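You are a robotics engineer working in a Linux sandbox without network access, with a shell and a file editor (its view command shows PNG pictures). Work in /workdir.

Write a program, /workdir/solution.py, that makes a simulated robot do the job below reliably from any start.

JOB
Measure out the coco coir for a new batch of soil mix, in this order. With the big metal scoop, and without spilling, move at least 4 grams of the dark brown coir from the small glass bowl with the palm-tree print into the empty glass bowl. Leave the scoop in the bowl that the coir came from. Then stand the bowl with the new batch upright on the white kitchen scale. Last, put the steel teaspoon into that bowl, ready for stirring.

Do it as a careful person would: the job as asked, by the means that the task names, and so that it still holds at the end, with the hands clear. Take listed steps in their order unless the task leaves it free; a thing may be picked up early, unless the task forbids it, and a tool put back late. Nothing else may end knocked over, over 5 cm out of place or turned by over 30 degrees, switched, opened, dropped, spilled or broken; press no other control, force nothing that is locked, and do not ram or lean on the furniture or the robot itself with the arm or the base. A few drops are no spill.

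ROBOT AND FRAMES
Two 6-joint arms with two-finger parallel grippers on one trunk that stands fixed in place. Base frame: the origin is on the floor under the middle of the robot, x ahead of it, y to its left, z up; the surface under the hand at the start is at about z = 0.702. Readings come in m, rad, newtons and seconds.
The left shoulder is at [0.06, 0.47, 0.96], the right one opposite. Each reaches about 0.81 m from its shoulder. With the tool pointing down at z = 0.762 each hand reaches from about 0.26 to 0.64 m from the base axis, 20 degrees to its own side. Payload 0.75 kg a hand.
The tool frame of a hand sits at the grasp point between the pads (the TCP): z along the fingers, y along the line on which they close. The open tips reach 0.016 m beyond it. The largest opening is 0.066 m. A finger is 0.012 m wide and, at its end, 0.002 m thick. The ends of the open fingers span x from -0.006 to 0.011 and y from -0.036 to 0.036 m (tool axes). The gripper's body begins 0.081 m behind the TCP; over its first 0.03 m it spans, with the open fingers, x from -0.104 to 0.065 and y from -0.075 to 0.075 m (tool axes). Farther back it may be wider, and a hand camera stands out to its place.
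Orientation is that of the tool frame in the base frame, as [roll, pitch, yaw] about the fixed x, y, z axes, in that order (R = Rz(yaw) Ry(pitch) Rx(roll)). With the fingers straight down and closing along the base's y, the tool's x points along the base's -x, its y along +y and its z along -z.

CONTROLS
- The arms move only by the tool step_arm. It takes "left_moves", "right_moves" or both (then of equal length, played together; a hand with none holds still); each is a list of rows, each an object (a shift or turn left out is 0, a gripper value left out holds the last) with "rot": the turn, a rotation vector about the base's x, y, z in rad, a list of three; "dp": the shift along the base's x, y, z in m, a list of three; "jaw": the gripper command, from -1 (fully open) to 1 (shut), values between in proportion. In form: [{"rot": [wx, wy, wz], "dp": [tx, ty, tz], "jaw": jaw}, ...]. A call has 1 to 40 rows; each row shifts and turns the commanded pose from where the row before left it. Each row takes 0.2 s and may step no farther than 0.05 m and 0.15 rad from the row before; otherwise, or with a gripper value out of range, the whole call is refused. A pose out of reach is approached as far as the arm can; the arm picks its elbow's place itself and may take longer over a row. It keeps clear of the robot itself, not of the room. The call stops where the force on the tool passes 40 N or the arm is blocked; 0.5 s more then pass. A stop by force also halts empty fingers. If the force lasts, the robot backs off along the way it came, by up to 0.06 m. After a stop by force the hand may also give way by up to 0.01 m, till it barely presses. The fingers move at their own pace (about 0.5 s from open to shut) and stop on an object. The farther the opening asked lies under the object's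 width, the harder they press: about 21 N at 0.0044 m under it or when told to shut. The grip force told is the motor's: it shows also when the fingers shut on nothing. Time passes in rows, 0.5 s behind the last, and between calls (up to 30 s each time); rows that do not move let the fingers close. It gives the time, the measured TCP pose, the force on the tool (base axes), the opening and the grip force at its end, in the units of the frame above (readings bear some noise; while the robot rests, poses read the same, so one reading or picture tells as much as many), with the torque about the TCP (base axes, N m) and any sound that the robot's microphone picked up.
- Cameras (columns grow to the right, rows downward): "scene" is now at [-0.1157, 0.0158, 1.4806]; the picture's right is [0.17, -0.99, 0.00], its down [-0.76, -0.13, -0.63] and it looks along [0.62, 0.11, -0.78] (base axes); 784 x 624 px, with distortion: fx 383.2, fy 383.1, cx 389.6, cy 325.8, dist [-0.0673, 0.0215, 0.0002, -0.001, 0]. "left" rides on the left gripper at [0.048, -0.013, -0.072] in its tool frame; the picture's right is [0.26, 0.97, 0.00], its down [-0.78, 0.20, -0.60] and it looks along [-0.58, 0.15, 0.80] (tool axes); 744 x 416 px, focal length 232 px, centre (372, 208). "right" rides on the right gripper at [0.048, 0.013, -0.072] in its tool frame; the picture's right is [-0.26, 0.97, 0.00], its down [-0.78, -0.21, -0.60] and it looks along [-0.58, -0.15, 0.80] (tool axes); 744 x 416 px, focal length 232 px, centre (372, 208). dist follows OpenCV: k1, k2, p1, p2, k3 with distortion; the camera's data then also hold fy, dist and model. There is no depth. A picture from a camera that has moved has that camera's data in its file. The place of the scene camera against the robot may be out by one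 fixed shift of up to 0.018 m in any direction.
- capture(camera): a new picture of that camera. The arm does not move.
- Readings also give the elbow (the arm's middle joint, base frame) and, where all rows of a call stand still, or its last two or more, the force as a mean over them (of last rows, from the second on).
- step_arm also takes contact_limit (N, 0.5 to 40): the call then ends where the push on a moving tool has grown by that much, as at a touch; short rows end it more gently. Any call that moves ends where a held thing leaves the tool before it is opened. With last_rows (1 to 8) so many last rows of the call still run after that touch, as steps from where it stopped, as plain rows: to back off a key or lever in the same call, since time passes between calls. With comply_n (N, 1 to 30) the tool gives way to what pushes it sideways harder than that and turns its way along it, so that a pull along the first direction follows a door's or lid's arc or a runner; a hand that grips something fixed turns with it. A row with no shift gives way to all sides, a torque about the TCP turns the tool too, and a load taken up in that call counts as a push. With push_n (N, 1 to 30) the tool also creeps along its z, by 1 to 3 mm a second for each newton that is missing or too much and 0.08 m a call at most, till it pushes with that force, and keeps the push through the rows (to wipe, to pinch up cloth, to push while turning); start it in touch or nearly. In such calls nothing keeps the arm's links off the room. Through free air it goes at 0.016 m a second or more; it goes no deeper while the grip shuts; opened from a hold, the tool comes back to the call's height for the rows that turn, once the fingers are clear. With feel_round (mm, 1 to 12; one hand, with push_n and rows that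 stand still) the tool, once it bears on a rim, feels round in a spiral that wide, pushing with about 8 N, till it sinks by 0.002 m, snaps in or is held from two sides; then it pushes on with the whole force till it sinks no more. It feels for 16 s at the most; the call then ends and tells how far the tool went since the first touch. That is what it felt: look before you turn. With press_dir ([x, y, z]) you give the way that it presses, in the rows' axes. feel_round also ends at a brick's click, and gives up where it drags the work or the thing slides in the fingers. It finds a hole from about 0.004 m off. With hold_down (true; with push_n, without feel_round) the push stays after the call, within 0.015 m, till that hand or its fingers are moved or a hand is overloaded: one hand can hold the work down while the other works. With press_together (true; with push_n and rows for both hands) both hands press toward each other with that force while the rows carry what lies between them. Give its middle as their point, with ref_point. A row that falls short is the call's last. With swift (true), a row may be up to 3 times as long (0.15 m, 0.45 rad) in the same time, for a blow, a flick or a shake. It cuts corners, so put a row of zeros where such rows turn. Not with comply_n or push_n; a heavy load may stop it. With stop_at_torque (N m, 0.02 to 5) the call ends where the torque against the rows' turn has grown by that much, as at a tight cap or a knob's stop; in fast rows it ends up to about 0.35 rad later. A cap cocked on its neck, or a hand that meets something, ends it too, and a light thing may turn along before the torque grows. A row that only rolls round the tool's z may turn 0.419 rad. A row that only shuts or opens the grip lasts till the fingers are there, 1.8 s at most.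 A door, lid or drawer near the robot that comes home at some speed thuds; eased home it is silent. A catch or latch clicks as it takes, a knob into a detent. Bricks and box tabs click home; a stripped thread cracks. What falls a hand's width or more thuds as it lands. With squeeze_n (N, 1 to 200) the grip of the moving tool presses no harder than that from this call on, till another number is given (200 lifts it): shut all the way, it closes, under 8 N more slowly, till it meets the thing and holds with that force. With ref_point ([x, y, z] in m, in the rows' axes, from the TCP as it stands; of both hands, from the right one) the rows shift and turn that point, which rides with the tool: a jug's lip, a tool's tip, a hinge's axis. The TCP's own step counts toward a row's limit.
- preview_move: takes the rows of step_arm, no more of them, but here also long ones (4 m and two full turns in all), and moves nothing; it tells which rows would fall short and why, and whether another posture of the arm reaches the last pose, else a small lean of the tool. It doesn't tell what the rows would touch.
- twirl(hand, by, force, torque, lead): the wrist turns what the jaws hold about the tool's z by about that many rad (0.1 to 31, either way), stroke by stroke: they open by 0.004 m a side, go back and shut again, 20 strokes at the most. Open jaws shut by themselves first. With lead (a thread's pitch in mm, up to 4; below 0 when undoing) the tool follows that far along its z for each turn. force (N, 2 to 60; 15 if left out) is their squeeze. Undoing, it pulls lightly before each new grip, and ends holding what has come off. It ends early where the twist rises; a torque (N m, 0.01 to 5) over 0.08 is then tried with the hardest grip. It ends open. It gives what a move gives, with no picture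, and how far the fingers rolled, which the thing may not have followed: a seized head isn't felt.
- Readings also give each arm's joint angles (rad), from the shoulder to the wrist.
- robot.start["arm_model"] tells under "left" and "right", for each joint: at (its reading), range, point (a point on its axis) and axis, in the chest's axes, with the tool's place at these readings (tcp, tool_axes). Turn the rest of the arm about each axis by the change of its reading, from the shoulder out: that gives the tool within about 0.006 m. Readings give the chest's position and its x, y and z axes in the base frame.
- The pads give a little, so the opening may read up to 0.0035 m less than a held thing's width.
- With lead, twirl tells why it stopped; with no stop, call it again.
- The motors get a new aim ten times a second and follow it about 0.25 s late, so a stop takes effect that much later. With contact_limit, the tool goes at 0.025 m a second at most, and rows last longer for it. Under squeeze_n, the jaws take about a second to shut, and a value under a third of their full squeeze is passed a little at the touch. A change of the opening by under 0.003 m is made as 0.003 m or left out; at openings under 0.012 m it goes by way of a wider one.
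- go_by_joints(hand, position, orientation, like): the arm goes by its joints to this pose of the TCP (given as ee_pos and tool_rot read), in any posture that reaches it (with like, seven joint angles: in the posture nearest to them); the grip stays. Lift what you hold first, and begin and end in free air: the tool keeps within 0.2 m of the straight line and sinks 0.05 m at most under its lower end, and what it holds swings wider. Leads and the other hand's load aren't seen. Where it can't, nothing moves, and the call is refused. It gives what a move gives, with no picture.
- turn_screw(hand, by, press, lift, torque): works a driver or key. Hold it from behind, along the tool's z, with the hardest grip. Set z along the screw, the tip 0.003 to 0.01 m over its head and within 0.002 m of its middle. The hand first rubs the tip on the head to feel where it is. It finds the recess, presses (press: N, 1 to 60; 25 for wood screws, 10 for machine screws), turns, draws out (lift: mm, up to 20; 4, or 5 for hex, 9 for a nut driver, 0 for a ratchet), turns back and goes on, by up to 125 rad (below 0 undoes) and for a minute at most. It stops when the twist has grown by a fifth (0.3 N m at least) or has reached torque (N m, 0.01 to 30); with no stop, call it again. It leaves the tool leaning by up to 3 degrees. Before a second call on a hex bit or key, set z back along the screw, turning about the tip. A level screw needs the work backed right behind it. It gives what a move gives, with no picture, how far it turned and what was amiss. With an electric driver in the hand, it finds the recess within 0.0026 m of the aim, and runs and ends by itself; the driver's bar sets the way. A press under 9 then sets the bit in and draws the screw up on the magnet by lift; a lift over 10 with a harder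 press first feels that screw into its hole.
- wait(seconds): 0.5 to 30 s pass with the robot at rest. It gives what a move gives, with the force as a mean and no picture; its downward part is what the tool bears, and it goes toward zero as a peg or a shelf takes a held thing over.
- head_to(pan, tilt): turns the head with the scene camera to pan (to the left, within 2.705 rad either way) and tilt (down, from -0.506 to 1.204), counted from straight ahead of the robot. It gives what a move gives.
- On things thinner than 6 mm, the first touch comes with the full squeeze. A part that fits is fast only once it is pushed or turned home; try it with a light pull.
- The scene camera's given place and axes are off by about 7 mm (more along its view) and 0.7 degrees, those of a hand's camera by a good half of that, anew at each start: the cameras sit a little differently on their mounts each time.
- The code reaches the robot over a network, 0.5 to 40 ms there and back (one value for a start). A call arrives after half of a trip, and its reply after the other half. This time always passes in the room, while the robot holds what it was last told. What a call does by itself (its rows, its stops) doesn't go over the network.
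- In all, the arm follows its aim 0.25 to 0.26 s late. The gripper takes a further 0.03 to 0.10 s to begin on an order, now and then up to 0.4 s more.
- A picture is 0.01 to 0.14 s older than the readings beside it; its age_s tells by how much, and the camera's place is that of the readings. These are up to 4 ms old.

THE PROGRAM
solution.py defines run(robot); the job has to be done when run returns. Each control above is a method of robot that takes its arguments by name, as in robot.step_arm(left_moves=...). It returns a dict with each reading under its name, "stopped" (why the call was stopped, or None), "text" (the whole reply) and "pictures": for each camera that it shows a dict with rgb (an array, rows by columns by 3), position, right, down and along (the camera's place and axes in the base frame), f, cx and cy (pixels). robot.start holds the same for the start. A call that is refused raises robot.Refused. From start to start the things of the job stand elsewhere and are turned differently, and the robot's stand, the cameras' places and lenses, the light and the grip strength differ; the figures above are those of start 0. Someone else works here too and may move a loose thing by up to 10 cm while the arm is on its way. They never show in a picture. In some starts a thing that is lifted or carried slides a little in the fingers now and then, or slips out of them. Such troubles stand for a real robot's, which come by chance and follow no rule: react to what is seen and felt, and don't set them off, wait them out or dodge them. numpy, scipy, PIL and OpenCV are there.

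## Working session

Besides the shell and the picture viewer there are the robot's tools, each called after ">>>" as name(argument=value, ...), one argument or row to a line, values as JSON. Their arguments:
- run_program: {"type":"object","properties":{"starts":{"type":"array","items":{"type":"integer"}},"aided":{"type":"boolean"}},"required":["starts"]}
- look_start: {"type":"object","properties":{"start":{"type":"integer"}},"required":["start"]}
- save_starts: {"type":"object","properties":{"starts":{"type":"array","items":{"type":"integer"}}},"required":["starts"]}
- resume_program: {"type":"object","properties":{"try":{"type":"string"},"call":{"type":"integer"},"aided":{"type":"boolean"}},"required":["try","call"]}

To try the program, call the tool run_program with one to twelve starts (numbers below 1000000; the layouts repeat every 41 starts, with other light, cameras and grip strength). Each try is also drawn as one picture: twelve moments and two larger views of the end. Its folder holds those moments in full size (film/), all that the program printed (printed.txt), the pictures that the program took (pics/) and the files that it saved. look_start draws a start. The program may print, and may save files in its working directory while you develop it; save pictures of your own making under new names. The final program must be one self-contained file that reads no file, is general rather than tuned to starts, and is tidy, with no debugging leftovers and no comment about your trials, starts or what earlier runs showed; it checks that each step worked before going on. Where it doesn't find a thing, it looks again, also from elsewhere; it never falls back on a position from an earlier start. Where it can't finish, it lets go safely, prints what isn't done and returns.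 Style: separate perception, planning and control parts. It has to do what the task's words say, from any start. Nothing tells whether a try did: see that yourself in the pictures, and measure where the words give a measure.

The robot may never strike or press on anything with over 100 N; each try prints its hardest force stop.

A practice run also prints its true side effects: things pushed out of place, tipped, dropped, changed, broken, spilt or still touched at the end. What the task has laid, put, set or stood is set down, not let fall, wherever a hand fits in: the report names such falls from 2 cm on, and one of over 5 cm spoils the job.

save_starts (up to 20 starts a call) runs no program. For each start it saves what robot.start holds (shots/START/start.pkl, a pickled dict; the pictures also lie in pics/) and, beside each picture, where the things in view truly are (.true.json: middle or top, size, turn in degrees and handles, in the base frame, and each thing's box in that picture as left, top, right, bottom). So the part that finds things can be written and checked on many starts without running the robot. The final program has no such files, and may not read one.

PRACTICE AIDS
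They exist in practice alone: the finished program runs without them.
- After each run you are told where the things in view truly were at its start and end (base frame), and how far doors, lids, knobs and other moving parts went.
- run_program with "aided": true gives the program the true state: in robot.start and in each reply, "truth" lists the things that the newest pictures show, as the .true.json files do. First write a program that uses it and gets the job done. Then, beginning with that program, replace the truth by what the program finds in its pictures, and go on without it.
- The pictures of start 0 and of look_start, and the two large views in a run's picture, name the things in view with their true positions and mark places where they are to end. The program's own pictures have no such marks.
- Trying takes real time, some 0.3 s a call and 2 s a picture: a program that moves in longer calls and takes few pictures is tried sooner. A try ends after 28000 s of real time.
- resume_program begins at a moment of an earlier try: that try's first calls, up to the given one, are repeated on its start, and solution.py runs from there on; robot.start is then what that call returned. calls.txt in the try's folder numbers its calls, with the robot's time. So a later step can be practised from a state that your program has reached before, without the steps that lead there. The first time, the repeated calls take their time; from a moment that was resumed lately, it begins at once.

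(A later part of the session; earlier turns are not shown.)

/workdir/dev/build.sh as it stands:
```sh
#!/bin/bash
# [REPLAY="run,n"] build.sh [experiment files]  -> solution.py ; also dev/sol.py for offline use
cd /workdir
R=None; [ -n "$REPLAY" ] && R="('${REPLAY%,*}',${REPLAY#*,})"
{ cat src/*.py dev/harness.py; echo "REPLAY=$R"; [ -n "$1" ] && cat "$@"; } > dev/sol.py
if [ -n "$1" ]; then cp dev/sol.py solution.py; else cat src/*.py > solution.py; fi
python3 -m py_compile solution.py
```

```bash
cd /workdir; cat dev/drops.py; ls runs/037_start16; for s in 16 15; do echo == $s; cut -c1-200 runs/037_start$s/out.txt | tail -60; done
```

```text
# scenario: let the teaspoon fall on its way on purpose, and watch the recovery
def _drop_work(job):
    job.achieve(job.survey); job.achieve(job.weigh)
    rng=np.random.default_rng(int(job.poses[SPOON].p[0]*1e5)); todo=[0]; first=[]
    bring=Job.bring_spoon
    def dropping(s,w):
        if not todo[0]: return bring(s,w)
        ways,cost=w.plan.spoon_ways(w.hold); goal=w.arm.inverse(ways[cheapest(cost,'x')][0]@w.hold)
        if not first: first.append((w,w.arm.target()))
        if first[0][0] is w and w.origin.p[2]>0.735: w.travel(w.arm.forward(first[0][1]))
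        route=[w.arm.target()]+w.plan.route(goal,carried(SPOON,w.hold),(SPOON,))
        dense=np.concatenate([np.linspace(a,b,int(np.abs(a-b).max()/0.03)+2) for a,b in zip(route,route[1:])])
        k=int(len(dense)*rng.uniform(0.2,0.9)); w.arm.glide(list(dense[:k:4])+[dense[k]]); w.note_load()
        P('DROP',_fmt(s.poses[SPOON])); w.arm.grip(0.03); todo[0]=0; w.note_load()
    Job.bring_spoon=dropping
    _ins=Job.inspect
    def ins(s,shape):
        try: return _ins(s,shape)
        finally:
            t=s.rig.robot.truth.get('teaspoon')
            if t: P('   TRUE',t['centre'],t['yaw'],t['tilt'])
    Job.inspect=ins
    for k in range(DROPS):
        todo[0]=1; job.retakes[SPOON]=0
        if k: job.world.lost_at[SPOON]=job.poses[SPOON].shifted(UP*0.1)
        problem=job.achieve(job.add_spoon); t=job.rig.robot.truth['teaspoon']
        print('| round',k,'dropped' if not todo[0] else 'NOT dropped',problem,job.retakes[SPOON],t['centre'],t['tilt']); P('ROUND',k,problem)
        if problem or todo[0]: break
    for w in job.workers: job.attempt(w.park)
Job.work=_drop_work; DROPS=4; ROUNDS=10
Job.weigh=_weigh
def _att2(s,a):
    r=_attempt(s,a)
    if isinstance(r,Exception): P('   TROUBLE',s.rig.robot.n,r)
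    return r
Job.attempt=_att2
calls.txt
film
film.png
log.pkl
out.txt
pics
printed.txt
solution.py
== 16
   #56 locate batch bowl v117-119 [334 190 720] ypr[-2  0  0] ev 0.42/258 other 0.04/84 moved [-3  0  0] 0deg 0.2s
[414 v120 t716] take teaspoon
[414 v120 t716] grasp teaspoon
   #57 locate teaspoon v120-121 [444 123 700] ypr[75  0  0] ev - other 0.22/126 moved [ 0  1 -1] 1deg 0.6s
   -> left open 0.0068 planned [-38   0  19] ypr[180  15 180] err [-0.458 -2.348  2.441]
[424 v122 t733] check_hold batch bowl
   held teaspoon open 0.0066 F [ 5. -7. -3.] hold [-39  -2  22] ypr[-180   15 -180] ([0.448, 0.117, 0.834], 175)
   #58 locate batch bowl v122-125 [336 189 720] ypr[-2  0  0] ev 0.41/311 other 0.09/317 moved [ 3 -1  0] 0deg 0.2s
[436 v126 t768] check_hold batch bowl
   held teaspoon open 0.0066 F [ 4. -4. -1.] hold [-39  -2  22] ypr[-180   15 -180] ([0.31, 0.215, 0.872], 139)
   #59 locate batch bowl v126-129 [336 189 720] ypr[-2  0  0] ev 0.37/256 other 0.07/201 moved [0 0 0] 0deg 0.2s
[450 v130 t804] release
   MOVED 451 teaspoon [0.31, 0.216, 0.78] -46.0 -> [0.316, 0.212, 0.765] -47.0 tilt 148
   MOVED 452 teaspoon [0.316, 0.212, 0.765] -47.0 -> [0.316, 0.212, 0.765] -47.0 tilt 149
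[452 v130 t807] add_spoon
[452 v130 t807] inspect teaspoon
   #60 locate teaspoon v130-132 [311 216 751] ypr[-48  50   0] ev - other 0.35/161 moved [  4  -3 -20] 12deg 0.2s
   TRUE [0.316, 0.212, 0.765] -47.0 149
   #61 locate batch bowl v130-132 [336 190 720] ypr[-2  0  0] ev 0.47/248 other 0.07/211 moved [0 1 0] 0deg 0.2s
ROUND 2 None
[460 v133 t816] add_spoon
[460 v133 t816] inspect teaspoon
   #62 locate teaspoon v133-135 [312 216 750] ypr[-47  49   0] ev - other 0.20/95 moved [1 0 0] 1deg 0.2s
   TRUE [0.316, 0.212, 0.765] -47.0 149
   #63 locate batch bowl v133-135 [336 190 720] ypr[-2  0  0] ev 0.49/203 other 0.08/218 moved [0 0 0] 0deg 0.2s
[467 v136 t824] take teaspoon
[467 v136 t824] grasp teaspoon
   #64 locate teaspoon v136-137 [311 217 751] ypr[-46  50   0] ev - other 0.26/69 moved [-1  1  0] 1deg 0.2s
   -> left open 0.0049 planned [-16   1  21] ypr[-175   44 -173] err [-0.906 -0.516  0.759]
[477 v138 t839] check_hold batch bowl
   held teaspoon open 0.0049 F [ 3. -2. -5.] hold [-17   0  21] ypr[-175   44 -173] ([0.32, 0.209, 0.802], 149)
   #65 locate batch bowl v138-141 [336 189 720] ypr[-2  0  0] ev 0.40/277 other 0.11/229 moved [ 1 -1  0] 0deg 0.2s
DROP [ 501  129 1033] ypr[-58  18  11]
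   TROUBLE 490 the teaspoon isn't in the fingers
[490 v142 t867] add_spoon
[490 v142 t867] inspect teaspoon
   MOVED 491 teaspoon [0.492, 0.159, 0.712] -49.0 -> [0.506, 0.173, 0.709] -46.0 tilt 18
   #66 locate teaspoon v142-144 [505 171 702] ypr[-45   0   0] ev - other 0.23/220 moved [   5   44 -328] 26deg 0.2s
   TRUE [0.506, 0.173, 0.709] -46.0 18
   #67 locate batch bowl v142-144 [335 191 720] ypr[-2  0  0] ev 0.50/234 other 0.06/162 moved [-1  2  0] 0deg 0.2s
[498 v145 t878] take teaspoon
[498 v145 t878] grasp teaspoon
   #68 locate teaspoon v145-146 [509 169 703] ypr[-43   0   0] ev - other 0.23/115 moved [ 4 -2  1] 2deg 0.2s
   MOVED 507 teaspoon [0.506, 0.173, 0.709] -46.0 -> [0.504, 0.171, 0.712] -29.0 tilt 8
   -> left open 0.0027 planned [ 9  0 19] ypr[180  15 180] err [1.149 0.636 0.348]
[508 v147 t900] check_hold batch bowl
   held teaspoon open 0.0026 F [ 5. -4. -4.] hold [10  1 20] ypr[-180   15 -180] ([0.508, 0.171, 0.838], 8)
   #69 locate batch bowl v147-150 [336 188 720] ypr[-2  0  0] ev 0.44/247 other 0.07/230 moved [ 0 -3  0] 0deg 0.3s
[519 v151 t925] check_hold batch bowl
   held teaspoon open 0.0023 F [-2.  2.  2.] hold [10  1 20] ypr[-180   15 -180] ([0.32, 0.22, 0.868], 46)
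   #70 locate batch bowl v151-154 [336 189 720] ypr[-2  0  0] ev 0.41/290 other 0.08/228 moved [1 1 0] 0deg 0.2s
[532 v155 t951] release
   MOVED 533 teaspoon [0.322, 0.223, 0.785] -62.0 -> [0.336, 0.205, 0.759] -68.0 tilt 30
[534 v155 t954] add_spoon
[534 v155 t954] inspect teaspoon
   #71 locate teaspoon v155-157 [334 207 752] ypr[-66  27   0] ev - other 0.28/162 moved [ 15 -17 -21] 11deg 0.3s
   TRUE [0.336, 0.205, 0.759] -68.0 30
   #72 locate batch bowl v155-157 [336 190 720] ypr[-2  0  0] ev 0.47/250 other 0.06/203 moved [0 0 0] 0deg 0.2s
ROUND 3 None
peak MB 434 cpu 101
== 15
   MOVED 628 teaspoon [0.486, 0.25, 0.709] -139.0 -> [0.488, 0.247, 0.709] -136.0 tilt 12
   TROUBLE 628 the teaspoon isn't in the fingers
   MOVED 629 teaspoon [0.488, 0.247, 0.709] -136.0 -> [0.485, 0.25, 0.709] -136.0 tilt 18
[631 v180 t1150] add_spoon
[631 v180 t1150] inspect teaspoon
   #84 locate teaspoon v180-182 [489 251 702] ypr[-137    0    0] ev - other 0.27/193 moved [-1 -1  0] 3deg 0.3s
   TRUE [0.485, 0.25, 0.709] -136.0 18
   #85 locate batch bowl v180-182 [393 339 720] ypr[1 0 0] ev 0.45/202 other 0.10/136 moved [-1 -1  0] 0deg 0.2s
[639 v183 t1162] take teaspoon
[639 v183 t1162] grasp teaspoon
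   #86 locate teaspoon v183-184 [489 251 702] ypr[-137    0    0] ev - other 0.40/106 moved [-1  1  0] 0deg 0.2s
   TROUBLE 649 the teaspoon isn't in the fingers
[652 v185 t1188] add_spoon
[652 v185 t1188] inspect teaspoon
   #87 locate teaspoon v185-187 [488 251 702] ypr[-137    0    0] ev - other 0.26/165 moved [-7  5  0] 14deg 0.3s
   TRUE [0.485, 0.25, 0.709] -136.0 18
   #88 locate batch bowl v185-187 [394 340 720] ypr[1 0 0] ev 0.54/82 other 0.10/51 moved [1 1 0] 0deg 0.1s
[660 v188 t1198] take teaspoon
[660 v188 t1198] grasp teaspoon
   #89 locate teaspoon v188-189 [489 251 702] ypr[-138    0    0] ev - other 0.19/180 moved [1 1 0] 0deg 0.2s
   MOVED 669 teaspoon [0.485, 0.25, 0.709] -136.0 -> [0.483, 0.252, 0.709] -136.0 tilt 11
   TROUBLE 669 the teaspoon isn't in the fingers
   MOVED 670 teaspoon [0.483, 0.252, 0.709] -136.0 -> [0.484, 0.252, 0.709] -136.0 tilt 5
[672 v190 t1220] add_spoon
[672 v190 t1220] inspect teaspoon
   #90 locate teaspoon v190-192 [487 251 702] ypr[-137    0    0] ev - other 0.30/162 moved [-2  0  0] 1deg 0.3s
   TRUE [0.484, 0.252, 0.709] -136.0 5
   #91 locate batch bowl v190-192 [393 339 720] ypr[1 0 0] ev 0.55/78 other 0.07/54 moved [0 0 0] 0deg 0.2s
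[680 v193 t1230] take teaspoon
[680 v193 t1230] grasp teaspoon
   #92 locate teaspoon v193-194 [488 252 702] ypr[-137    0    0] ev - other 0.32/126 moved [1 1 0] 0deg 0.2s
   MOVED 689 teaspoon [0.484, 0.252, 0.709] -136.0 -> [0.501, 0.24, 0.712] -116.0 tilt 95
   -> left open 0.0014 planned [-30   1  21] ypr[ -3  27 174] err [0.731 4.559 6.583]
[692 v195 t1254] release
   MOVED 693 teaspoon [0.324, 0.131, 0.712] -160.0 -> [0.317, 0.146, 0.709] -167.0 tilt 13
[694 v195 t1257] add_spoon
[694 v195 t1257] inspect teaspoon
   #93 locate teaspoon v195-197 [319 145 702] ypr[-164    0    0] ev - other 0.27/263 moved [-8 13 -1] 15deg 0.3s
   TRUE [0.317, 0.146, 0.709] -167.0 13
   #94 locate batch bowl v195-197 [393 339 720] ypr[1 0 0] ev 0.38/156 other 0.09/101 moved [-1 -1  0] 0deg 0.2s
[702 v198 t1269] take teaspoon
[702 v198 t1269] grasp teaspoon
   #95 locate teaspoon v198-199 [320 145 702] ypr[-166    0    0] ev - other 0.32/144 moved [2 0 0] 2deg 0.2s
   MOVED 711 teaspoon [0.317, 0.146, 0.709] -167.0 -> [0.318, 0.145, 0.713] -170.0 tilt 89
   -> left open 0.0021 planned [-11   0  18] ypr[  0 -15 180] err [ 0.811 -0.26   0.66 ]
[712 v200 t1286] check_hold batch bowl
   held teaspoon open 0.0021 F [ 3. -2. -3.] hold [-10   0  19] ypr[  0 -15 180] ([0.319, 0.143, 0.84], 92)
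   #96 locate batch bowl v200-203 [393 337 720] ypr[1 0 0] ev 0.37/271 other 0.04/75 moved [ 1 -2  0] 0deg 0.2s
[724 v204 t1321] check_hold batch bowl
   held teaspoon open 0.0021 F [-2.  1.  2.] hold [-10   0  19] ypr[  0 -15 180] ([0.384, 0.37, 0.865], 97)
   #97 locate batch bowl v204-207 [392 338 720] ypr[1 0 0] ev 0.36/314 other 0.07/291 moved [-1  1  0] 0deg 0.2s
[737 v208 t1345] release
   MOVED 738 teaspoon [0.382, 0.369, 0.778] -62.0 -> [0.384, 0.368, 0.77] -62.0 tilt 94
[739 v208 t1348] add_spoon
[739 v208 t1348] inspect teaspoon
   #98 locate teaspoon v208-210 [386 369 757] ypr[-65  42   0] ev - other 0.33/162 moved [  7  -7 -12] 9deg 0.3s
   TRUE [0.384, 0.368, 0.77] -62.0 94
   #99 locate batch bowl v208-210 [393 339 720] ypr[1 0 0] ev 0.48/231 other 0.07/192 moved [1 1 0] 0deg 0.2s
ROUND 3 None
peak MB 471 cpu 151
```

```bash
cd /workdir; cat src/40_perception.py
```

```text
# =============================================================================
# Perception: finding things by their outlines
# =============================================================================

WORK_AREA = np.array([0.12, 0.8, -0.62, 0.56])
COIR_GRAMS_PER_M2 = 2200
CELL, LEVEL, DIRECTIONS = 0.002, 0.008, 16
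SOFT_EDGE = {"grey": 0.05, "dark": 0.06}


@lru_cache(maxsize=18)
def channel(view, name):
    """One quality of each pixel, as a log ratio, so that exposure and colour cast only add a constant."""
    red, green, blue = cv2.split(np.log(cv2.GaussianBlur(view.rgb.astype(np.float32), (0, 0), 0.6) + 12))
    return {"grey": blue - red, "dark": -(red + green) / 2, "leaf": green - red, "palm": green - (red + blue) / 2}[name]


def slopes(image):
    return np.dstack([cv2.Sobel(image, cv2.CV_32F, *axis, scale=0.125) for axis in ((1, 0), (0, 1))])


@lru_cache(maxsize=34)
def channel_slopes(view, name):
    """A channel's slopes in the unmasked part of the picture, in thousandths."""
    unmasked = cv2.erode(view.free, np.ones((3, 3))) > 0
    return (1000 * slopes(channel(view, name)) * unmasked[..., None]).astype(np.int16)


class EdgeStack:
    """How well the views agree on edges in level planes over a part of the table, for each direction."""

    def __init__(self, shape, views, grid):
        self.shape, self.views, self.grid, self.planes = shape, views, grid, {}

    def plane(self, level):
        if level not in self.planes:
            points = self.grid.points(TABLE + level * LEVEL)
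            total, count = np.zeros((DIRECTIONS,) + points.shape[:2], np.float32), 0.7
            for view in self.views:
                seen = cv2.erode(view.shows(points).astype(np.float32), np.ones((3, 3)))
                seen *= np.minimum(0.45 / np.linalg.norm(points - view.pose.p, axis=-1), 1).astype(np.float32)
                slope = slopes(cv2.GaussianBlur(view.sample(channel(view, self.shape.CUE), points), (0, 0), 0.7))
                size = np.linalg.norm(slope, axis=-1) + 1e-6
                way, strength = slope / size[..., None], seen * size / (size + SOFT_EDGE[self.shape.CUE])
                for k, (x, y, _) in enumerate(heading(np.arange(DIRECTIONS) * 2 * np.pi / DIRECTIONS).tolist()):
                    match = way[..., 1] * x + way[..., 0] * y
                    match = (match if self.shape.CUE == "dark" else np.maximum(match, 0))**2
                    total[k] += cv2.dilate(strength * match * match, np.ones((3, 3)))
                count = count + seen
            total -= total.mean(0)
            total *= 120 / count
            self.planes[level] = total.round(out=total).astype(np.int8)
        return self.planes[level]

    def best(self, stance):
        """A map of how well the outline fits, for a thing that stands like this over each cell."""
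        points, tangents, inward = outline_from(self.shape, stance, stance.p + UP)
        across = np.cross(UP, tangents)
        across *= np.sign((across * inward).sum(1, keepdims=True))
        direction = np.round(bearing(across) / (2 * np.pi) * DIRECTIONS).astype(int) % DIRECTIONS
        steps = np.round(np.c_[points[:, :2] / CELL, (points[:, 2] - TABLE) / LEVEL]).astype(int)
        rim = int(self.shape.REACH / CELL)
        rows, columns = np.array(self.grid.x.shape) - 2 * rim
        fit = np.zeros((rows, columns), np.int16)
        for (i, j, level), k in zip(steps[::2], direction[::2]):
            fit += self.plane(level)[k, rim + i:rim + i + rows, rim + j:rim + j + columns]
        return cv2.GaussianBlur(fit.astype(np.float32), (3, 3), 0.3), rim


def outline_from(shape, pose, eye):
    points, tangents, inward = shape.outline(pose.inv().apply(eye))
    return pose.apply(points), tangents @ pose.R.T, inward @ pose.R.T


def candidates(shape, views, area, stances, count):
    """The poses within the area at which the thing's outline fits best."""
    margin = shape.REACH * np.array([-1, 1, -1, 1])
    stack = EdgeStack(shape, views, Grid(*(area + margin), CELL))
    best = which = None
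    for k in range(stances.shape[0]):
        fit, rim = stack.best(stances[k])
        if best is None:
            best, which = fit, np.zeros(fit.shape, int)
        which[fit > best] = k
        best = np.maximum(best, fit)
    peaks = np.argwhere(best == cv2.dilate(best, np.ones((11, 11))))
    peaks = peaks[np.argsort(-best[tuple(peaks.T)])[:count]]
    return [stances[which[i, j]].shifted([*stack.grid.place([i + rim, j + rim]), 0]) for i, j in peaks]


def edge_matches(shape, pose, view, reach):
    """For the outline's points in view: the points, and what is known of the nearest edge across each.

    That is: how many pixels a shift of the point moves it toward the edge, how many pixels off the edge lies,
    how clear it is, and how many pixels a metre spans there.
    """
    points, tangents, inward = outline_from(shape, pose, view.pose.p)
    seen = view.shows(points)
    points, tangents, inward = points[seen], tangents[seen], inward[seen]
    if len(points) < 4:
        return None
    pixels = view.project(points)
    gain = np.stack([(view.project(points + 1e-4 * axis) - pixels) / 1e-4 for axis in np.eye(3)], -1)
    normal = unit(turned(gain, tangents)[:, ::-1] * [1, -1] + 1e-9)
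    normal *= np.where((normal * turned(gain, inward)).sum(1, keepdims=True) < 0, -1, 1)
    pull = turned(back(gain), normal)
    zoom = np.linalg.norm(pull, axis=1)
    span = np.clip(reach * zoom, 1.5, 40)
    offsets = span[:, None] * np.linspace(-1.2, 1.2, 2 * int(min(3 * span.max(), 40)) + 1)
    line = (pixels[:, None] + offsets[..., None] * normal[:, None]).astype(np.float32)
    clarity = np.zeros(offsets.shape)
    for name, weight in shape.EDGES.items():
        slope = cv2.remap(channel_slopes(view, name), line[..., 0], line[..., 1], cv2.INTER_LINEAR) / 1000
        size, rise = np.linalg.norm(slope, axis=-1) + 1e-6, (slope * normal[:, None]).sum(-1)
        rise = np.maximum(rise, 0) if name == shape.CUE else np.abs(rise)
        crest = rise >= ndimage.maximum_filter1d(rise, 3, axis=1, mode="constant", cval=np.inf)
        clarity = np.maximum(clarity, weight * crest * (rise / size)**6 * size / (size + SOFT_EDGE[name]))
    rows, best = np.arange(len(points)), (clarity * np.exp(-0.5 * (offsets / span[:, None])**2)).argmax(1)
    return points, pull, offsets[rows, best], clarity[rows, best], zoom


def refine(shape, start, views, spread, pivot=None, reach=0.008):
    """Fit the outline to the edges in all views. Returns the pose and the evidence for it.

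    The spread tells how far the pose may change: along, across and up, then in roll, pitch and yaw about the pivot.
    Each camera may be a little off its place as well, by its own slack.
    """
    frame = Pose(start.p if pivot is None else pivot, rot_z(bearing(start.R[:, 0])))
    spread = np.r_[spread, np.concatenate([view.slack for view in views])]
    x = np.zeros(len(spread))
    for reach in np.r_[np.geomspace(reach, 0.002, 6), 0.002, 0.0015]:
        pose = frame.nudged(x[:6]) @ frame.inv() @ start
        normal, pull_sum, evidence = np.diag(spread**-2.0), -x / spread**2, []
        for k, view in enumerate(views):
            own = slice(6 + 3 * k, 9 + 3 * k)
            matches = edge_matches(shape, pose.shifted(x[own]), view, reach)
            if matches is None:
                continue
            points, pull, offset, clarity, zoom = matches
            noise = 0.6 + 0.0006 * zoom
            weight = 0.25 * clarity / noise**2 / (1 + (offset / np.maximum(0.5 * reach * zoom, noise))**2)
            slope = np.zeros((len(points), len(x)))
            slope[:, :6] = np.c_[pull @ frame.R, np.cross(points - frame.p, pull) @ frame.R]
            slope[:, own] = pull
            normal += (slope.T * weight) @ slope
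            pull_sum += slope.T @ (weight * offset)
            evidence.append(clarity * np.exp(-0.5 * (offset / noise)**2))
        x += np.linalg.solve(normal, pull_sum)
    return frame.nudged(x[:6]) @ frame.inv() @ start, np.concatenate(evidence + [[]])


def resting(shape, height, yaws, pitches=(0,), rolls=(0,)):
    """Poses over the origin, turned by these angles (degrees), with the lowest point at that height over the table."""
    yaw, pitch, roll = (np.radians(angle) for angle in combinations(yaws, pitches, rolls))
    poses = Pose(R=rot_z(yaw) @ rot_y(pitch) @ rot_x(roll))
    return poses.shifted((TABLE + height - poses.apply(shape.hull)[..., 2].min(-1))[:, None] * UP)


def either_way_up(poses):
    """The teaspoon's poses, and the same with it turned over."""
    return Pose.chain(poses, poses @ OVERTURNED)


def face_up(pose):
    """A teaspoon that is turned over or rolled is gripped like one that lies right in its place."""
    pose = pose if pose.R[2, 2] > 0 else pose @ OVERTURNED.inv()
    return pose @ Pose(SPOON.MIDDLE, rot_x(-np.arctan2(*pose.R[2, 1:]))) @ Pose(-SPOON.MIDDLE)


OVERTURNED = resting(SPOON, -TABLE, [0], [4], [180])[0]
# How each thing may lie on the table, and how far a fit may move and turn it from there.
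ON_TABLE = {SCOOP: resting(SCOOP, 0, range(0, 360, 4), rolls=(-25, 0, 25)),
            SPOON: either_way_up(resting(SPOON, 0, range(0, 360, 3))),
            SCALE: resting(SCALE, 0, range(0, 180, 2)), COIR_BOWL: resting(COIR_BOWL, 0, [0]),
            BATCH_BOWL: resting(BATCH_BOWL, 0, [0])}
UPRIGHT = [0.02, 0.02, 0.0005, 0.002, 0.002, 1e-6]
SPREAD = {SCOOP: [0.02, 0.02, 0.001, 0.4, 0.02, 0.2], SPOON: [0.02, 0.02, 0.0005, 0.02, 0.005, 0.2],
          SCALE: [0.02, 0.02, 0.0005, 0.002, 0.002, 0.1], COIR_BOWL: UPRIGHT, BATCH_BOWL: UPRIGHT}
# How a utensil may lean in a bowl: what shows of it, its stances, and how far from the bowl's middle.
LEANING = {SCOOP: (SCOOP, resting(SCOOP, 0.008, range(0, 360, 6), (26, 34, 42), (-25, 0, 25)), 0.09),
           SPOON: (SPOON_HANDLE, resting(SPOON, 0.008, range(0, 360, 5), (24, 32, 40)), 0.04)}
LOOSE = [0.015, 0.015, 0.006, 0.4, 0.15, 0.2]
# How the teaspoon may lie beside the scale or with one end on it.
PROPPED = either_way_up(resting(SPOON, 0, range(0, 360, 4), (-7, 0, 9)))
# The share of an outline that chance edges may cover.
CHANCE = {SCOOP: 0.17, SPOON: 0.15, SPOON_HANDLE: 0.2, SCALE: 0.2, COIR_BOWL: 0.1, BATCH_BOWL: 0.1}
# How much more than that has to show: of glass and of things seen through it, and of a utensil in plain view.
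FAINT, PLAIN = 0.09, 0.2
# How far a thing has to reach over the scale's edge to rest on it.
OVERLAP = 0.003


def square(middle, half):
    return np.repeat(middle[:2], 2) + half * np.array([-1, 1, -1, 1])


def share_of(points, views, name, level):
    """The share of the points that have more than that level of a quality, over all views that show them."""
    passed = [view.sample(channel(view, name), points)[view.shows(points)] > level for view in views]
    return np.concatenate(passed + [[0]]).mean()


def likeness(shape, pose, views):
    """From 0 to 1, how well the colours suit the thing: palms on the bowls, steel or white for the rest."""
    if isinstance(shape, Bowl):
        wall = np.concatenate([ring(shape.radius * 0.95, shape.height * level, 60) for level in (0.62, 0.7, 0.78)])
        return min(share_of(pose.apply(wall), views, "palm", 0.22) / 0.05, 1)
    return min(share_of(pose.apply(shape.FACE), views, "grey", -0.45) / 0.6, 1)


def facing_scale(pose, views):
    """The scale's pose, turned round if its display and key show at the far end."""
    marks = np.zeros(2)
    for k, sign in enumerate((-1, 1)):
        end = pose.apply(np.column_stack(combinations(sign * np.linspace(0.075, 0.095, 4), np.linspace(-0.06, 0.06, 25),
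                                                      SCALE.PAN[2:])))
        for view in views:
            darkness = view.sample(channel(view, "dark"), end)[view.shows(end)]
            marks[k] += np.abs(darkness - np.median(darkness)).sum() if len(darkness) > 50 else 0
    return pose if marks[0] >= marks[1] else pose @ Pose(R=rot_z(np.pi))


def best_fit(shape, starts, views, spread, trust, pivot=None, least=FAINT, enough=4):
    """The best fit from these starts, or None if too small a share or too few points of the outline show.

    Trust tells how likely a pose is (0 to 1).
    """
    def fit(start):
        pose, evidence = refine(shape, start, views, spread, pivot)
        worth = (evidence * trust(pose) - CHANCE[shape]).sum()
        return worth, worth / max(len(evidence), 1), pose

    fits = sorted(map(fit, starts), key=lambda result: -result[0])
    if isinstance(shape, (Scoop, Spoon)) and pivot is None:
        fits += [fit(fits[0][2] @ Pose([along, 0, 0])) for along in (-0.024, -0.012, 0.012, 0.024)]
    worth, excess, pose = max(fits, key=lambda result: result[0])
    return pose if worth > enough and excess > least else None


def vacant(shape, pose, poses):
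    """Whether a thing's middle lies beside the bowls and the scale, as it must unless it is being weighed."""
    others = {COIR_BOWL, BATCH_BOWL, SCALE} & set(poses) - {shape}
    if shape is SCALE or shape is BATCH_BOWL and pose.p[2] > TABLE + SCALE.PAN[2] / 2:
        others -= {BATCH_BOWL, SCALE}
    return not any(other.covers(poses[other].inv().apply(pose.apply(shape.MIDDLE))) for other in others)


def propped(pose, scale):
    """The teaspoon's pose, pitched and raised to where it comes to rest on the table and the scale."""
    across = unit(np.cross(UP, pose.R[:, 0]))
    poses = Pose(pose.p, rot_exp(np.outer(np.radians(np.arange(-20, 21)), across)) @ pose.R)
    points = (scale.inv() @ poses).apply(SPOON.hull)
    ground = SCALE.PAN[2] * (SCALE.beside(points) < -OVERLAP)
    poses = poses.shifted(np.outer((ground - points[..., 2]).max(-1), UP))
    return poses[poses.apply(SPOON.BALANCE)[:, 2].argmin()]


def by_scale(poses, views):
    """Where the views show the teaspoon beside the scale or with one end on it, by its part over the wood; or None."""
    scale, views = poses[SCALE], [copy(view) for view in views]
    for view in views:
        for shape in (SCALE, BATCH_BOWL):
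            view.hide(poses[shape].apply(1.03 * shape.hull))
    guesses = either_way_up(poses[SPOON])
    starts = candidates(SPOON, views, square(scale.p, SCALE.REACH + 0.04), PROPPED, 6) + [guesses[0], guesses[1]]

    def trust(fit):
        return likeness(SPOON, fit, views) * (SCALE.beside(scale.inv().apply(fit.p)) > -0.015)

    return best_fit(SPOON, [propped(start, scale) for start in starts], views, [0.02, 0.02, 0.002, 0.02, 0.04, 0.2],
                    trust, least=PLAIN, enough=22)


def find(shape, poses, views):
    """Where the views show a thing on the table, apart from the things with known poses; or None."""
    starts = candidates(shape, views, WORK_AREA, ON_TABLE[shape], 8)
    pose = best_fit(shape, starts, views, SPREAD[shape],
                    lambda fit: likeness(shape, fit, views) * vacant(shape, fit, poses),
                    least=PLAIN if shape is SCOOP else FAINT)
    if pose and shape is SCALE:
        return facing_scale(pose, views)
    return face_up(pose) if pose and shape is SPOON else pose


def holds_tip(bowl, place, shape, pose):
    """Whether a utensil's working end lies down in a bowl, and its middle on the wall."""
    tip, middle = (place.inv() @ pose).apply([shape.TIP, shape.MIDDLE])
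    return np.hypot(*tip[:2]) < 0.9 * bowl.radius and tip[2] < 0.6 * bowl.height and middle[2] > 0.35 * bowl.height


def leaning_in(bowl, place, shape, guess, views):
    """Where the views show a utensil that leans in a bowl, or None."""
    look, stances, reach = LEANING[shape]
    starts = candidates(look, views, square(place.p, reach), stances.shifted(UP * (place.p[2] - TABLE)), 6) + [guess]
    return best_fit(look, starts, views, LOOSE, partial(holds_tip, bowl, place, shape))


def near_guess(shape, poses, views):
    """The best fit near a thing's last known pose: in a bowl or on the scale if it was raised, else on the table."""
    guess, stances = poses[shape], ON_TABLE[shape]
    raised = guess.apply(shape.MIDDLE)[2] > stances[0].apply(shape.MIDDLE)[2] + 0.01
    if raised and shape in LEANING:
        for bowl in (BATCH_BOWL, COIR_BOWL):
            if np.linalg.norm((guess.apply(shape.TIP) - poses[bowl].p)[:2]) < bowl.radius + 0.02:
                pose = leaning_in(bowl, poses[bowl], shape, guess, views)
                if pose:
                    return pose
    starts = candidates(shape, views, square(guess.p, 0.13), stances, 6)
    if not raised:
        starts += [guess, guess @ OVERTURNED] if shape is SPOON else [guess]
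    elif shape is BATCH_BOWL:
        starts += candidates(shape, views, square(poses[SCALE].p, 0.08), stances.shifted(UP * SCALE.PAN[2]), 3)
        starts.append(Pose([*guess.p[:2], TABLE + SCALE.PAN[2]]))
    pose = best_fit(shape, starts, views, SPREAD[shape],
                    lambda fit: vacant(shape, fit, poses) * (isinstance(shape, Bowl) or likeness(shape, fit, views)),
                    least=PLAIN if shape in LEANING else FAINT)
    if shape is SPOON and (pose is None or SCALE.beside((poses[SCALE].inv() @ pose).apply(SPOON.hull)).min() < 0):
        return by_scale(poses, views) or pose
    return pose


def locate(shape, poses, views):
    """Where the views show a thing at rest near its last known pose, or None."""
    pose = near_guess(shape, poses, views)
    if pose is None or shape is SCOOP:
        return pose
    if shape is SPOON:
        return face_up(pose)
    turn = bearing(poses[shape].R[:, 0]) - bearing(pose.R[:, 0])
    return pose @ Pose(R=rot_z(np.pi * np.round(turn / np.pi) if shape is SCALE else turn))


def in_hand(shape, guess, grip, views):
    """The pose of a held thing, which may have turned between the pads, rolled or slid in them; or None."""
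    if shape is SCOOP:
        droop, roll = np.radians(combinations([0, -12, 12, 24, 36, 48, 60], [0, -15, 15]))
        droop, spine = droop * np.sign(grip.R[:, 1] @ guess.R[:, 1]), guess.R[:, 0]
    else:
        (droop, roll), spine = np.radians(combinations([0, -8, 8, -18, 18], [0, -6, 6])), grip.R[:, 0]
    turn = rot_exp(np.outer(droop, grip.R[:, 1])) @ rot_exp(np.outer(roll, spine))
    turns = Pose(grip.p, turn) @ guess.shifted(-grip.p)
    for slides in ([[0, 0, 0]], [[x, 0, z] for x in (-0.02, 0, 0.02) for z in (-0.012, 0.012)]):
        starts = [turns[k].shifted(grip.R @ slide) for slide in slides for k in range(turns.shape[0])]
        pose = best_fit(shape, starts, views, [0.006, 0.004, 0.004, 0.15, 0.15, 0.1], lambda fit: 1.0, grip.p)
        if pose:
            return pose
    return None


def coir_grams(place, view):
    """The least weight of the dark crumbs on the batch bowl's floor, by the area that they cover."""
    grid = Grid(-0.06, 0.06, -0.06, 0.06, 0.0005)
    floor = place.apply(grid.points(0.009))
    seen = view.shows(floor) & (np.hypot(grid.x, grid.y) < 0.06)
    if seen.mean() < 0.6:
        raise Trouble("the batch bowl's floor is hidden")
    green = np.log(view.sample(cv2.GaussianBlur(view.rgb[..., 1].astype(np.float32), (0, 0), 0.8), floor) + 4)
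    dark = ndimage.binary_opening(seen & (green < np.percentile(green[seen], 75) - 0.5), np.ones((5, 5)))
    return dark.sum() * grid.cell**2 * COIR_GRAMS_PER_M2


class Clutter:
    """The room that other things take up: what no view sees through to the bare table, and leaves."""

    GRID, HEIGHTS = Grid(0.2, 0.84, -0.62, 0.48, 0.01), np.arange(0.015, 0.32, 0.01)

    def __init__(self, poses, views):
        points = np.stack([self.GRID.points(TABLE + height) for height in self.HEIGHTS], 2)
        taken, bare, green = np.zeros((3,) + points.shape[:-1])
        for view in views:
            known = sum(view.silhouette(pose.apply(np.r_[shape.hull, shape.outline(UP)[0]]))
                        for shape, pose in poses.items())
            seen, wood = view.shows(points), view.sample(self.wood(view), points) > 0.5
            bare += seen & wood
            taken += seen & ~wood & (view.sample(known, points) < 0.5)
            green += seen & (view.sample(channel(view, "leaf"), points) > 0.2)
        standing = np.logical_and.accumulate((taken >= 2) & (taken >= 3 * bare), 2)
        leaves = (green >= 4) & (green > 0.6 * taken) & (bare == 0)
        solid = ndimage.binary_opening(standing | leaves, np.ones((2, 2, 1)))
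        # Glass stands higher than what it holds.
        solid |= solid[..., 2:3] & (self.HEIGHTS < 0.08)
        self.clearance = np.ones(solid.shape)
        if solid.any():
            self.clearance = ndimage.distance_transform_edt(~solid) * self.GRID.cell

    @staticmethod
    def wood(view):
        red, green, blue = cv2.split(np.log(cv2.GaussianBlur(view.rgb.astype(np.float32), (0, 0), 1.0) + 2))
        rough = cv2.GaussianBlur(np.abs(red - cv2.GaussianBlur(red, (0, 0), 3)), (0, 0), 1.5)
        brown = (np.abs(red - green - 0.375) < 0.275) & (green - blue > 0.18) & (red > np.log(40))
        return (brown & (rough < 0.05)).astype(np.float32)

    def distance(self, points):
        cells = (points - [*self.GRID.origin, TABLE + self.HEIGHTS[0]]) / self.GRID.cell
        index = np.clip(np.round(cells), 0, np.array(self.clearance.shape) - 1).astype(int)
        beyond = np.linalg.norm(cells - index, axis=-1) * self.GRID.cell
        return np.hypot(self.clearance[tuple(np.moveaxis(index, -1, 0))], beyond) - 0.007
```

```bash
cd /workdir; for s in 16 20 1 15 25; do echo == $s; grep -A4 "^DROP" runs/037_start$s/out.txt | grep -E "DROP|MOVED" | cut -c1-140; grep -A4 "release$" runs/037_start$s/out.txt | grep "MOVED.*teasp" | cut -c1-140; cat runs/037_start$s/printed.txt | grep round; done
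```

```text
== 16
DROP [537  95 971] ypr[-57   0   0]
DROP [ 515  112 1020] ypr[-57   0   0]
   MOVED 240 teaspoon [0.474, 0.135, 0.708] -84.0 -> [0.475, 0.135, 0.707] -84.0 tilt 155
DROP [382 171 911] ypr[-51  25  -2]
   MOVED 407 teaspoon [0.442, 0.119, 0.708] 72.0 -> [0.444, 0.119, 0.71] 75.0 tilt 176
DROP [ 501  129 1033] ypr[-58  18  11]
   MOVED 491 teaspoon [0.492, 0.159, 0.712] -49.0 -> [0.506, 0.173, 0.709] -46.0 tilt 18
   MOVED 180 teaspoon [0.329, 0.219, 0.779] -51.0 -> [0.329, 0.219, 0.77] -51.0 tilt 92
   MOVED 325 teaspoon [0.34, 0.221, 0.776] -96.0 -> [0.338, 0.203, 0.758] -95.0 tilt 30
   MOVED 451 teaspoon [0.31, 0.216, 0.78] -46.0 -> [0.316, 0.212, 0.765] -47.0 tilt 148
   MOVED 452 teaspoon [0.316, 0.212, 0.765] -47.0 -> [0.316, 0.212, 0.765] -47.0 tilt 149
   MOVED 533 teaspoon [0.322, 0.223, 0.785] -62.0 -> [0.336, 0.205, 0.759] -68.0 tilt 30
| round 0 dropped None 0 [0.329, 0.219, 0.77] 92
| round 1 dropped None 2 [0.338, 0.203, 0.758] 30
| round 2 dropped None 3 [0.316, 0.212, 0.765] 149
| round 3 dropped None 1 [0.336, 0.205, 0.759] 30
== 20
DROP [431 181 913] ypr[-165  -13   13]
DROP [378 225 872] ypr[67 28 16]
DROP [467 200 915] ypr[37 28  6]
   MOVED 363 teaspoon [0.559, 0.048, 0.709] 52.0 -> [0.56, 0.047, 0.709] 52.0 tilt 18
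DROP [401 215 893] ypr[121  11  14]
   MOVED 179 teaspoon [0.354, 0.227, 0.772] 20.0 -> [0.375, 0.236, 0.758] 20.0 tilt 30
   MOVED 291 teaspoon [0.355, 0.227, 0.778] 14.0 -> [0.375, 0.231, 0.759] 14.0 tilt 30
   MOVED 408 teaspoon [0.397, 0.269, 0.785] -90.0 -> [0.38, 0.254, 0.759] -69.0 tilt 34
   MOVED 513 teaspoon [0.359, 0.263, 0.785] -54.0 -> [0.375, 0.251, 0.76] -69.0 tilt 47
| round 0 dropped None 1 [0.375, 0.236, 0.758] 30
| round 1 dropped None 4 [0.375, 0.231, 0.759] 30
| round 2 dropped None 3 [0.38, 0.254, 0.759] 34
| round 3 dropped None 3 [0.375, 0.251, 0.76] 47
== 1
DROP [370 110 879] ypr[-34  27  14]
DROP [324  23 939] ypr[-165   28    3]
DROP [352 120 880] ypr[-29  31   6]
DROP [329  16 946] ypr[-2 14 -2]
   MOVED 128 teaspoon [0.353, -0.057, 0.718] -3.0 -> [0.353, -0.044, 0.709] 2.0 tilt 5
   MOVED 220 teaspoon [0.387, 0.173, 0.783] -78.0 -> [0.39, 0.155, 0.76] -68.0 tilt 44
   MOVED 281 teaspoon [0.313, -0.108, 0.715] -99.0 -> [0.305, -0.106, 0.709] -112.0 tilt 5
   MOVED 327 teaspoon [0.359, 0.16, 0.777] -56.0 -> [0.376, 0.15, 0.759] -64.0 tilt 37
   MOVED 411 teaspoon [0.388, 0.17, 0.782] -79.0 -> [0.386, 0.153, 0.76] -65.0 tilt 50
   MOVED 492 teaspoon [0.335, -0.085, 0.712] -116.0 -> [0.328, -0.083, 0.709] -121.0 tilt 0
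   MOVED 542 teaspoon [0.361, 0.161, 0.779] -55.0 -> [0.379, 0.151, 0.76] -66.0 tilt 31
| round 0 dropped None 1 [0.39, 0.155, 0.76] 44
| round 1 dropped None 1 [0.376, 0.15, 0.759] 37
| round 2 dropped None 2 [0.386, 0.153, 0.76] 50
| round 3 dropped None 2 [0.379, 0.151, 0.76] 31
== 15
DROP [391 298 898] ypr[163  15 -17]
   MOVED 161 teaspoon [0.39, 0.325, 0.76] 117.0 -> [0.392, 0.325, 0.759] 119.0 tilt 31
DROP [432 193 843] ypr[-133   38    3]
DROP [392 263 910] ypr[-105   33    3]
DROP [419 236 863] ypr[-104   35    3]
   MOVED 129 teaspoon [0.437, 0.15, 0.713] 21.0 -> [0.44, 0.143, 0.709] 11.0 tilt 0
   MOVED 203 teaspoon [0.377, 0.368, 0.773] -74.0 -> [0.378, 0.352, 0.759] -70.0 tilt 31
   MOVED 390 teaspoon [0.379, 0.377, 0.778] -65.0 -> [0.387, 0.356, 0.76] -55.0 tilt 35
   MOVED 517 teaspoon [0.389, 0.372, 0.774] -84.0 -> [0.39, 0.354, 0.759] -82.0 tilt 31
   MOVED 693 teaspoon [0.324, 0.131, 0.712] -160.0 -> [0.317, 0.146, 0.709] -167.0 tilt 13
   MOVED 738 teaspoon [0.382, 0.369, 0.778] -62.0 -> [0.384, 0.368, 0.77] -62.0 tilt 94
| round 0 dropped None 1 [0.378, 0.352, 0.759] 31
| round 1 dropped None 2 [0.387, 0.356, 0.76] 35
| round 2 dropped None 2 [0.39, 0.354, 0.759] 31
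| round 3 dropped None 2 [0.384, 0.368, 0.77] 94
== 25
DROP [316 171 875] ypr[-56  31  -4]
DROP [316  82 910] ypr[-72  16  -5]
   MOVED 334 teaspoon [0.246, 0.044, 0.709] 10.0 -> [0.246, 0.049, 0.71] 5.0 tilt 176
DROP [302  -5 959] ypr[-88   9  -5]
   MOVED 449 teaspoon [0.386, 0.089, 0.707] 10.0 -> [0.387, 0.087, 0.71] 9.0 tilt 176
   MOVED 127 teaspoon [0.335, -0.011, 0.71] -166.0 -> [0.336, -0.011, 0.709] -165.0 tilt 0
   MOVED 170 teaspoon [0.326, -0.059, 0.71] -88.0 -> [0.326, -0.059, 0.709] -88.0 tilt 18
   MOVED 293 teaspoon [0.305, 0.214, 0.787] -53.0 -> [0.323, 0.199, 0.76] -68.0 tilt 34
   MOVED 354 teaspoon [0.329, 0.009, 0.717] 26.0 -> [0.326, 0.017, 0.709] 40.0 tilt 13
   MOVED 395 teaspoon [0.315, 0.212, 0.78] -34.0 -> [0.318, 0.212, 0.77] -33.0 tilt 92
| round 0 dropped None 4 [0.323, 0.199, 0.76] 34
| round 1 dropped None 1 [0.318, 0.212, 0.77] 92
| round 2 dropped the teaspoon can't be picked up where it lies 2 [0.385, 0.098, 0.71] 176
```

```bash
cd /workdir; cat dev/truth.py | head -60; echo ......; cat dev/trace.py | head -90; dev/build.sh dev/truth.py dev/trace.py; awk 'length>120' src/*.py | wc -l
```

```text
# truth in place of perception
NAMES={SCOOP:'flour scoop',SPOON:'teaspoon',SCALE:'kitchen scale',COIR_BOWL:'small palm-print bowl',BATCH_BOWL:'medium palm-print bowl'}
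def true_pose(shape,T,guess=None):
    t=T[NAMES[shape]]; c=np.array(t['centre']); yaw=np.radians(t['yaw'])
    if shape is SCOOP:
        if t['tilt']<4: return Pose(np.r_[c[:2],c[2]+0.001],rot_z(yaw+np.pi))@Pose([-0.02,0,0],rot_x(np.radians(-10.2)))
        d=unit(c-t['handles'][0]); R=rot_z(bearing(d))@rot_y(-np.arcsin(d[2])+0.06)
        return Pose(c,R)@Pose([-0.02,0,0.001])
    if shape is SPOON and t['tilt']>10 and t.get('handles'):
        d=unit(c-t['handles'][0]); return Pose(c,rot_z(bearing(d))@rot_y(-np.arcsin(d[2])))@Pose([0,0,-0.007])
    if shape is SPOON: return Pose(c-UP*0.007,rot_z(yaw))
    if shape is SCALE: return Pose(np.r_[c[:2],TABLE],rot_z(yaw+np.pi/2))
    return Pose(np.r_[c[:2],t['foot_top_z'][0]],np.eye(3) if guess is None else rot_z(bearing(guess.R[:,0])))
......
# logging around the job
def _fmt(T): return 'None' if T is None else f"{np.round(T.p*1000).astype(int)} ypr{np.round(Rotation.from_matrix(T.R).as_euler('ZYX',degrees=True)).astype(int)}"
def _traced(cls,name,after=None):
    f=getattr(cls,name)
    def g(self,*a,**k):
        rob=self.rig.robot; sh=[x.name for x in a if hasattr(x,'name')]
        P(f"[{rob.n} v{len(VIEWS)} t{self.rig.reading['clock']:.0f}]",name,*sh)
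        r=f(self,*a,**k)
        if after: after(self,r,*a)
        return r
    setattr(cls,name,g)
def _held(job,r,w,*a):
    t=job.rig.robot.truth.get(NAMES[w.held]); P('   held',w.held.name,'open',round(w.arm.opening(),4),'F',np.round(w.arm.read('contact_force'),0),'hold',_fmt(w.hold),(t['centre'],t['tilt']) if t else '')
for _n in ('survey','inspect','take','move_load','fill','leave_scoop','weigh','add_spoon'): _traced(Job,_n)
_traced(Job,'grams_in_batch',lambda job,r:(P('   grams',r),print(f'g={r:.1f}',end=' ')))
_attempt=Job.attempt
def _att(s,a):
    r=_attempt(s,a)
    if isinstance(r,Exception): P('   TROUBLE',s.rig.robot.n,r); print('T:',s.rig.robot.n,str(r)[:70])
    return r
Job.attempt=_att
_traced(Job,'grasp',lambda job,r,w,sh,hold,*a:P('   ->',w.arm.side,'open',w.arm.opening(),'planned',_fmt(hold),'err',(w.hold.p-hold.p)*1000)); _traced(Job,'check_hold',_held); _traced(Worker,'release')
FITS=[]; _refine=refine; _last=[]
def refine(*a,**k):
    r=_refine(*a,**k); _last.append(r); return r
def _logged(name):
    f=globals()[name]
    def g(shape,*a):
        _last.clear(); views=a[-1]; before=a[0].get(shape) if isinstance(a[0],dict) else a[0]; t0=_time.process_time()
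        args=[{s.name:(T.p,T.R) for s,T in x.items()} if isinstance(x,dict) else (x.p,x.R) for x in a[:-1]]
        r=f(shape,*a); ids=[VIEWS.index(v) for v in views]
        FITS.append((name,shape.name,args,ids,None if r is None else (r.p,r.R)))
        own=[e for p,e in _last if r is not None and np.linalg.norm(p.p-r.p)<1e-9]; far=[e for p,e in _last if len(e) and (r is None or np.linalg.norm(p.apply(shape.MIDDLE)-r.apply(shape.MIDDLE))>0.03)]
        ev=lambda es:(lambda e:f'{e.mean():.2f}/{len(e)}')(max(es,key=lambda e:(e-0.15).sum())) if es else '-'
        mv='' if r is None or before is None else f"moved {np.round((r.apply(shape.MIDDLE)-before.apply(shape.MIDDLE))*1000).astype(int)} {np.degrees(before.gap(r)[1]):.0f}deg"
        P(f'   #{len(FITS)-1} {name} {shape.name} v{ids[0]}-{ids[-1]} {_fmt(r)} ev {ev(own)} other {ev(far)} {mv} {_time.process_time()-t0:.1f}s')
        return r
    globals()[name]=g
for _n in ('find','locate','in_hand'): _logged(_n)
_take0=Spy._take
def _take(s,r):
    for t in r.get('truth') or []:
        o=s.truth.get(t['name'])
        if o and 'centre' in t and 'button' not in t['name'] and 'tumbler' not in t['name'] and (np.abs(np.array(o['centre'])-t['centre']).max()>0.003 or o.get('tilt')!=t.get('tilt')) and not any(w.held and NAMES[w.held]==t['name'] for w in (JOB[0].workers if JOB else [])):
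            P('   MOVED',s.n+1,t['name'],o['centre'],o['yaw'],'->',t['centre'],t['yaw'],'tilt',t['tilt'])
    _take0(s,r)
Spy._take=_take
JOB=[]; _init=Job.__init__
def _job_init(s,robot): _init(s,robot); JOB[:]=[s]
Job.__init__=_job_init
_run=run
def run(robot):
    robot=Spy(robot,REPLAY)
    try: _run(robot)
    except Exception: P(_tb.format_exc()); print(_tb.format_exc()[-400:])
    finally:
        import resource; P('peak MB',resource.getrusage(resource.RUSAGE_SELF).ru_maxrss//1024,'cpu',round(_time.process_time())); dump(robot,FITS)
def _read_scale(job):
    w=job.left; S=job.poses[SCALE]; pts=S.apply([[-0.1,-0.03,0.018],[-0.07,0.05,0.018],[-0.1,0.05,0.018],[-0.07,-0.03,0.018]])
    try:
        w.travel(w.plan.view(pts,0.2,toward=S.R[:,0]*0.9-UP)[1]); v=w.look()
    except Trouble: return
    a,b=np.meshgrid(np.arange(0.1,-0.12,-0.0007),np.arange(0.09,-0.09,-0.0007),indexing='ij')
    cv2.imwrite('display.png',v.sample(v.rgb,S.apply(np.stack([a,b,0*a+0.018],-1)))[...,::-1])
_weigh=Job.weigh
def _weigh2(job):
    r=_weigh(job)
    if r is True: _read_scale(job)
    return r
Job.weigh=_weigh2
0
```

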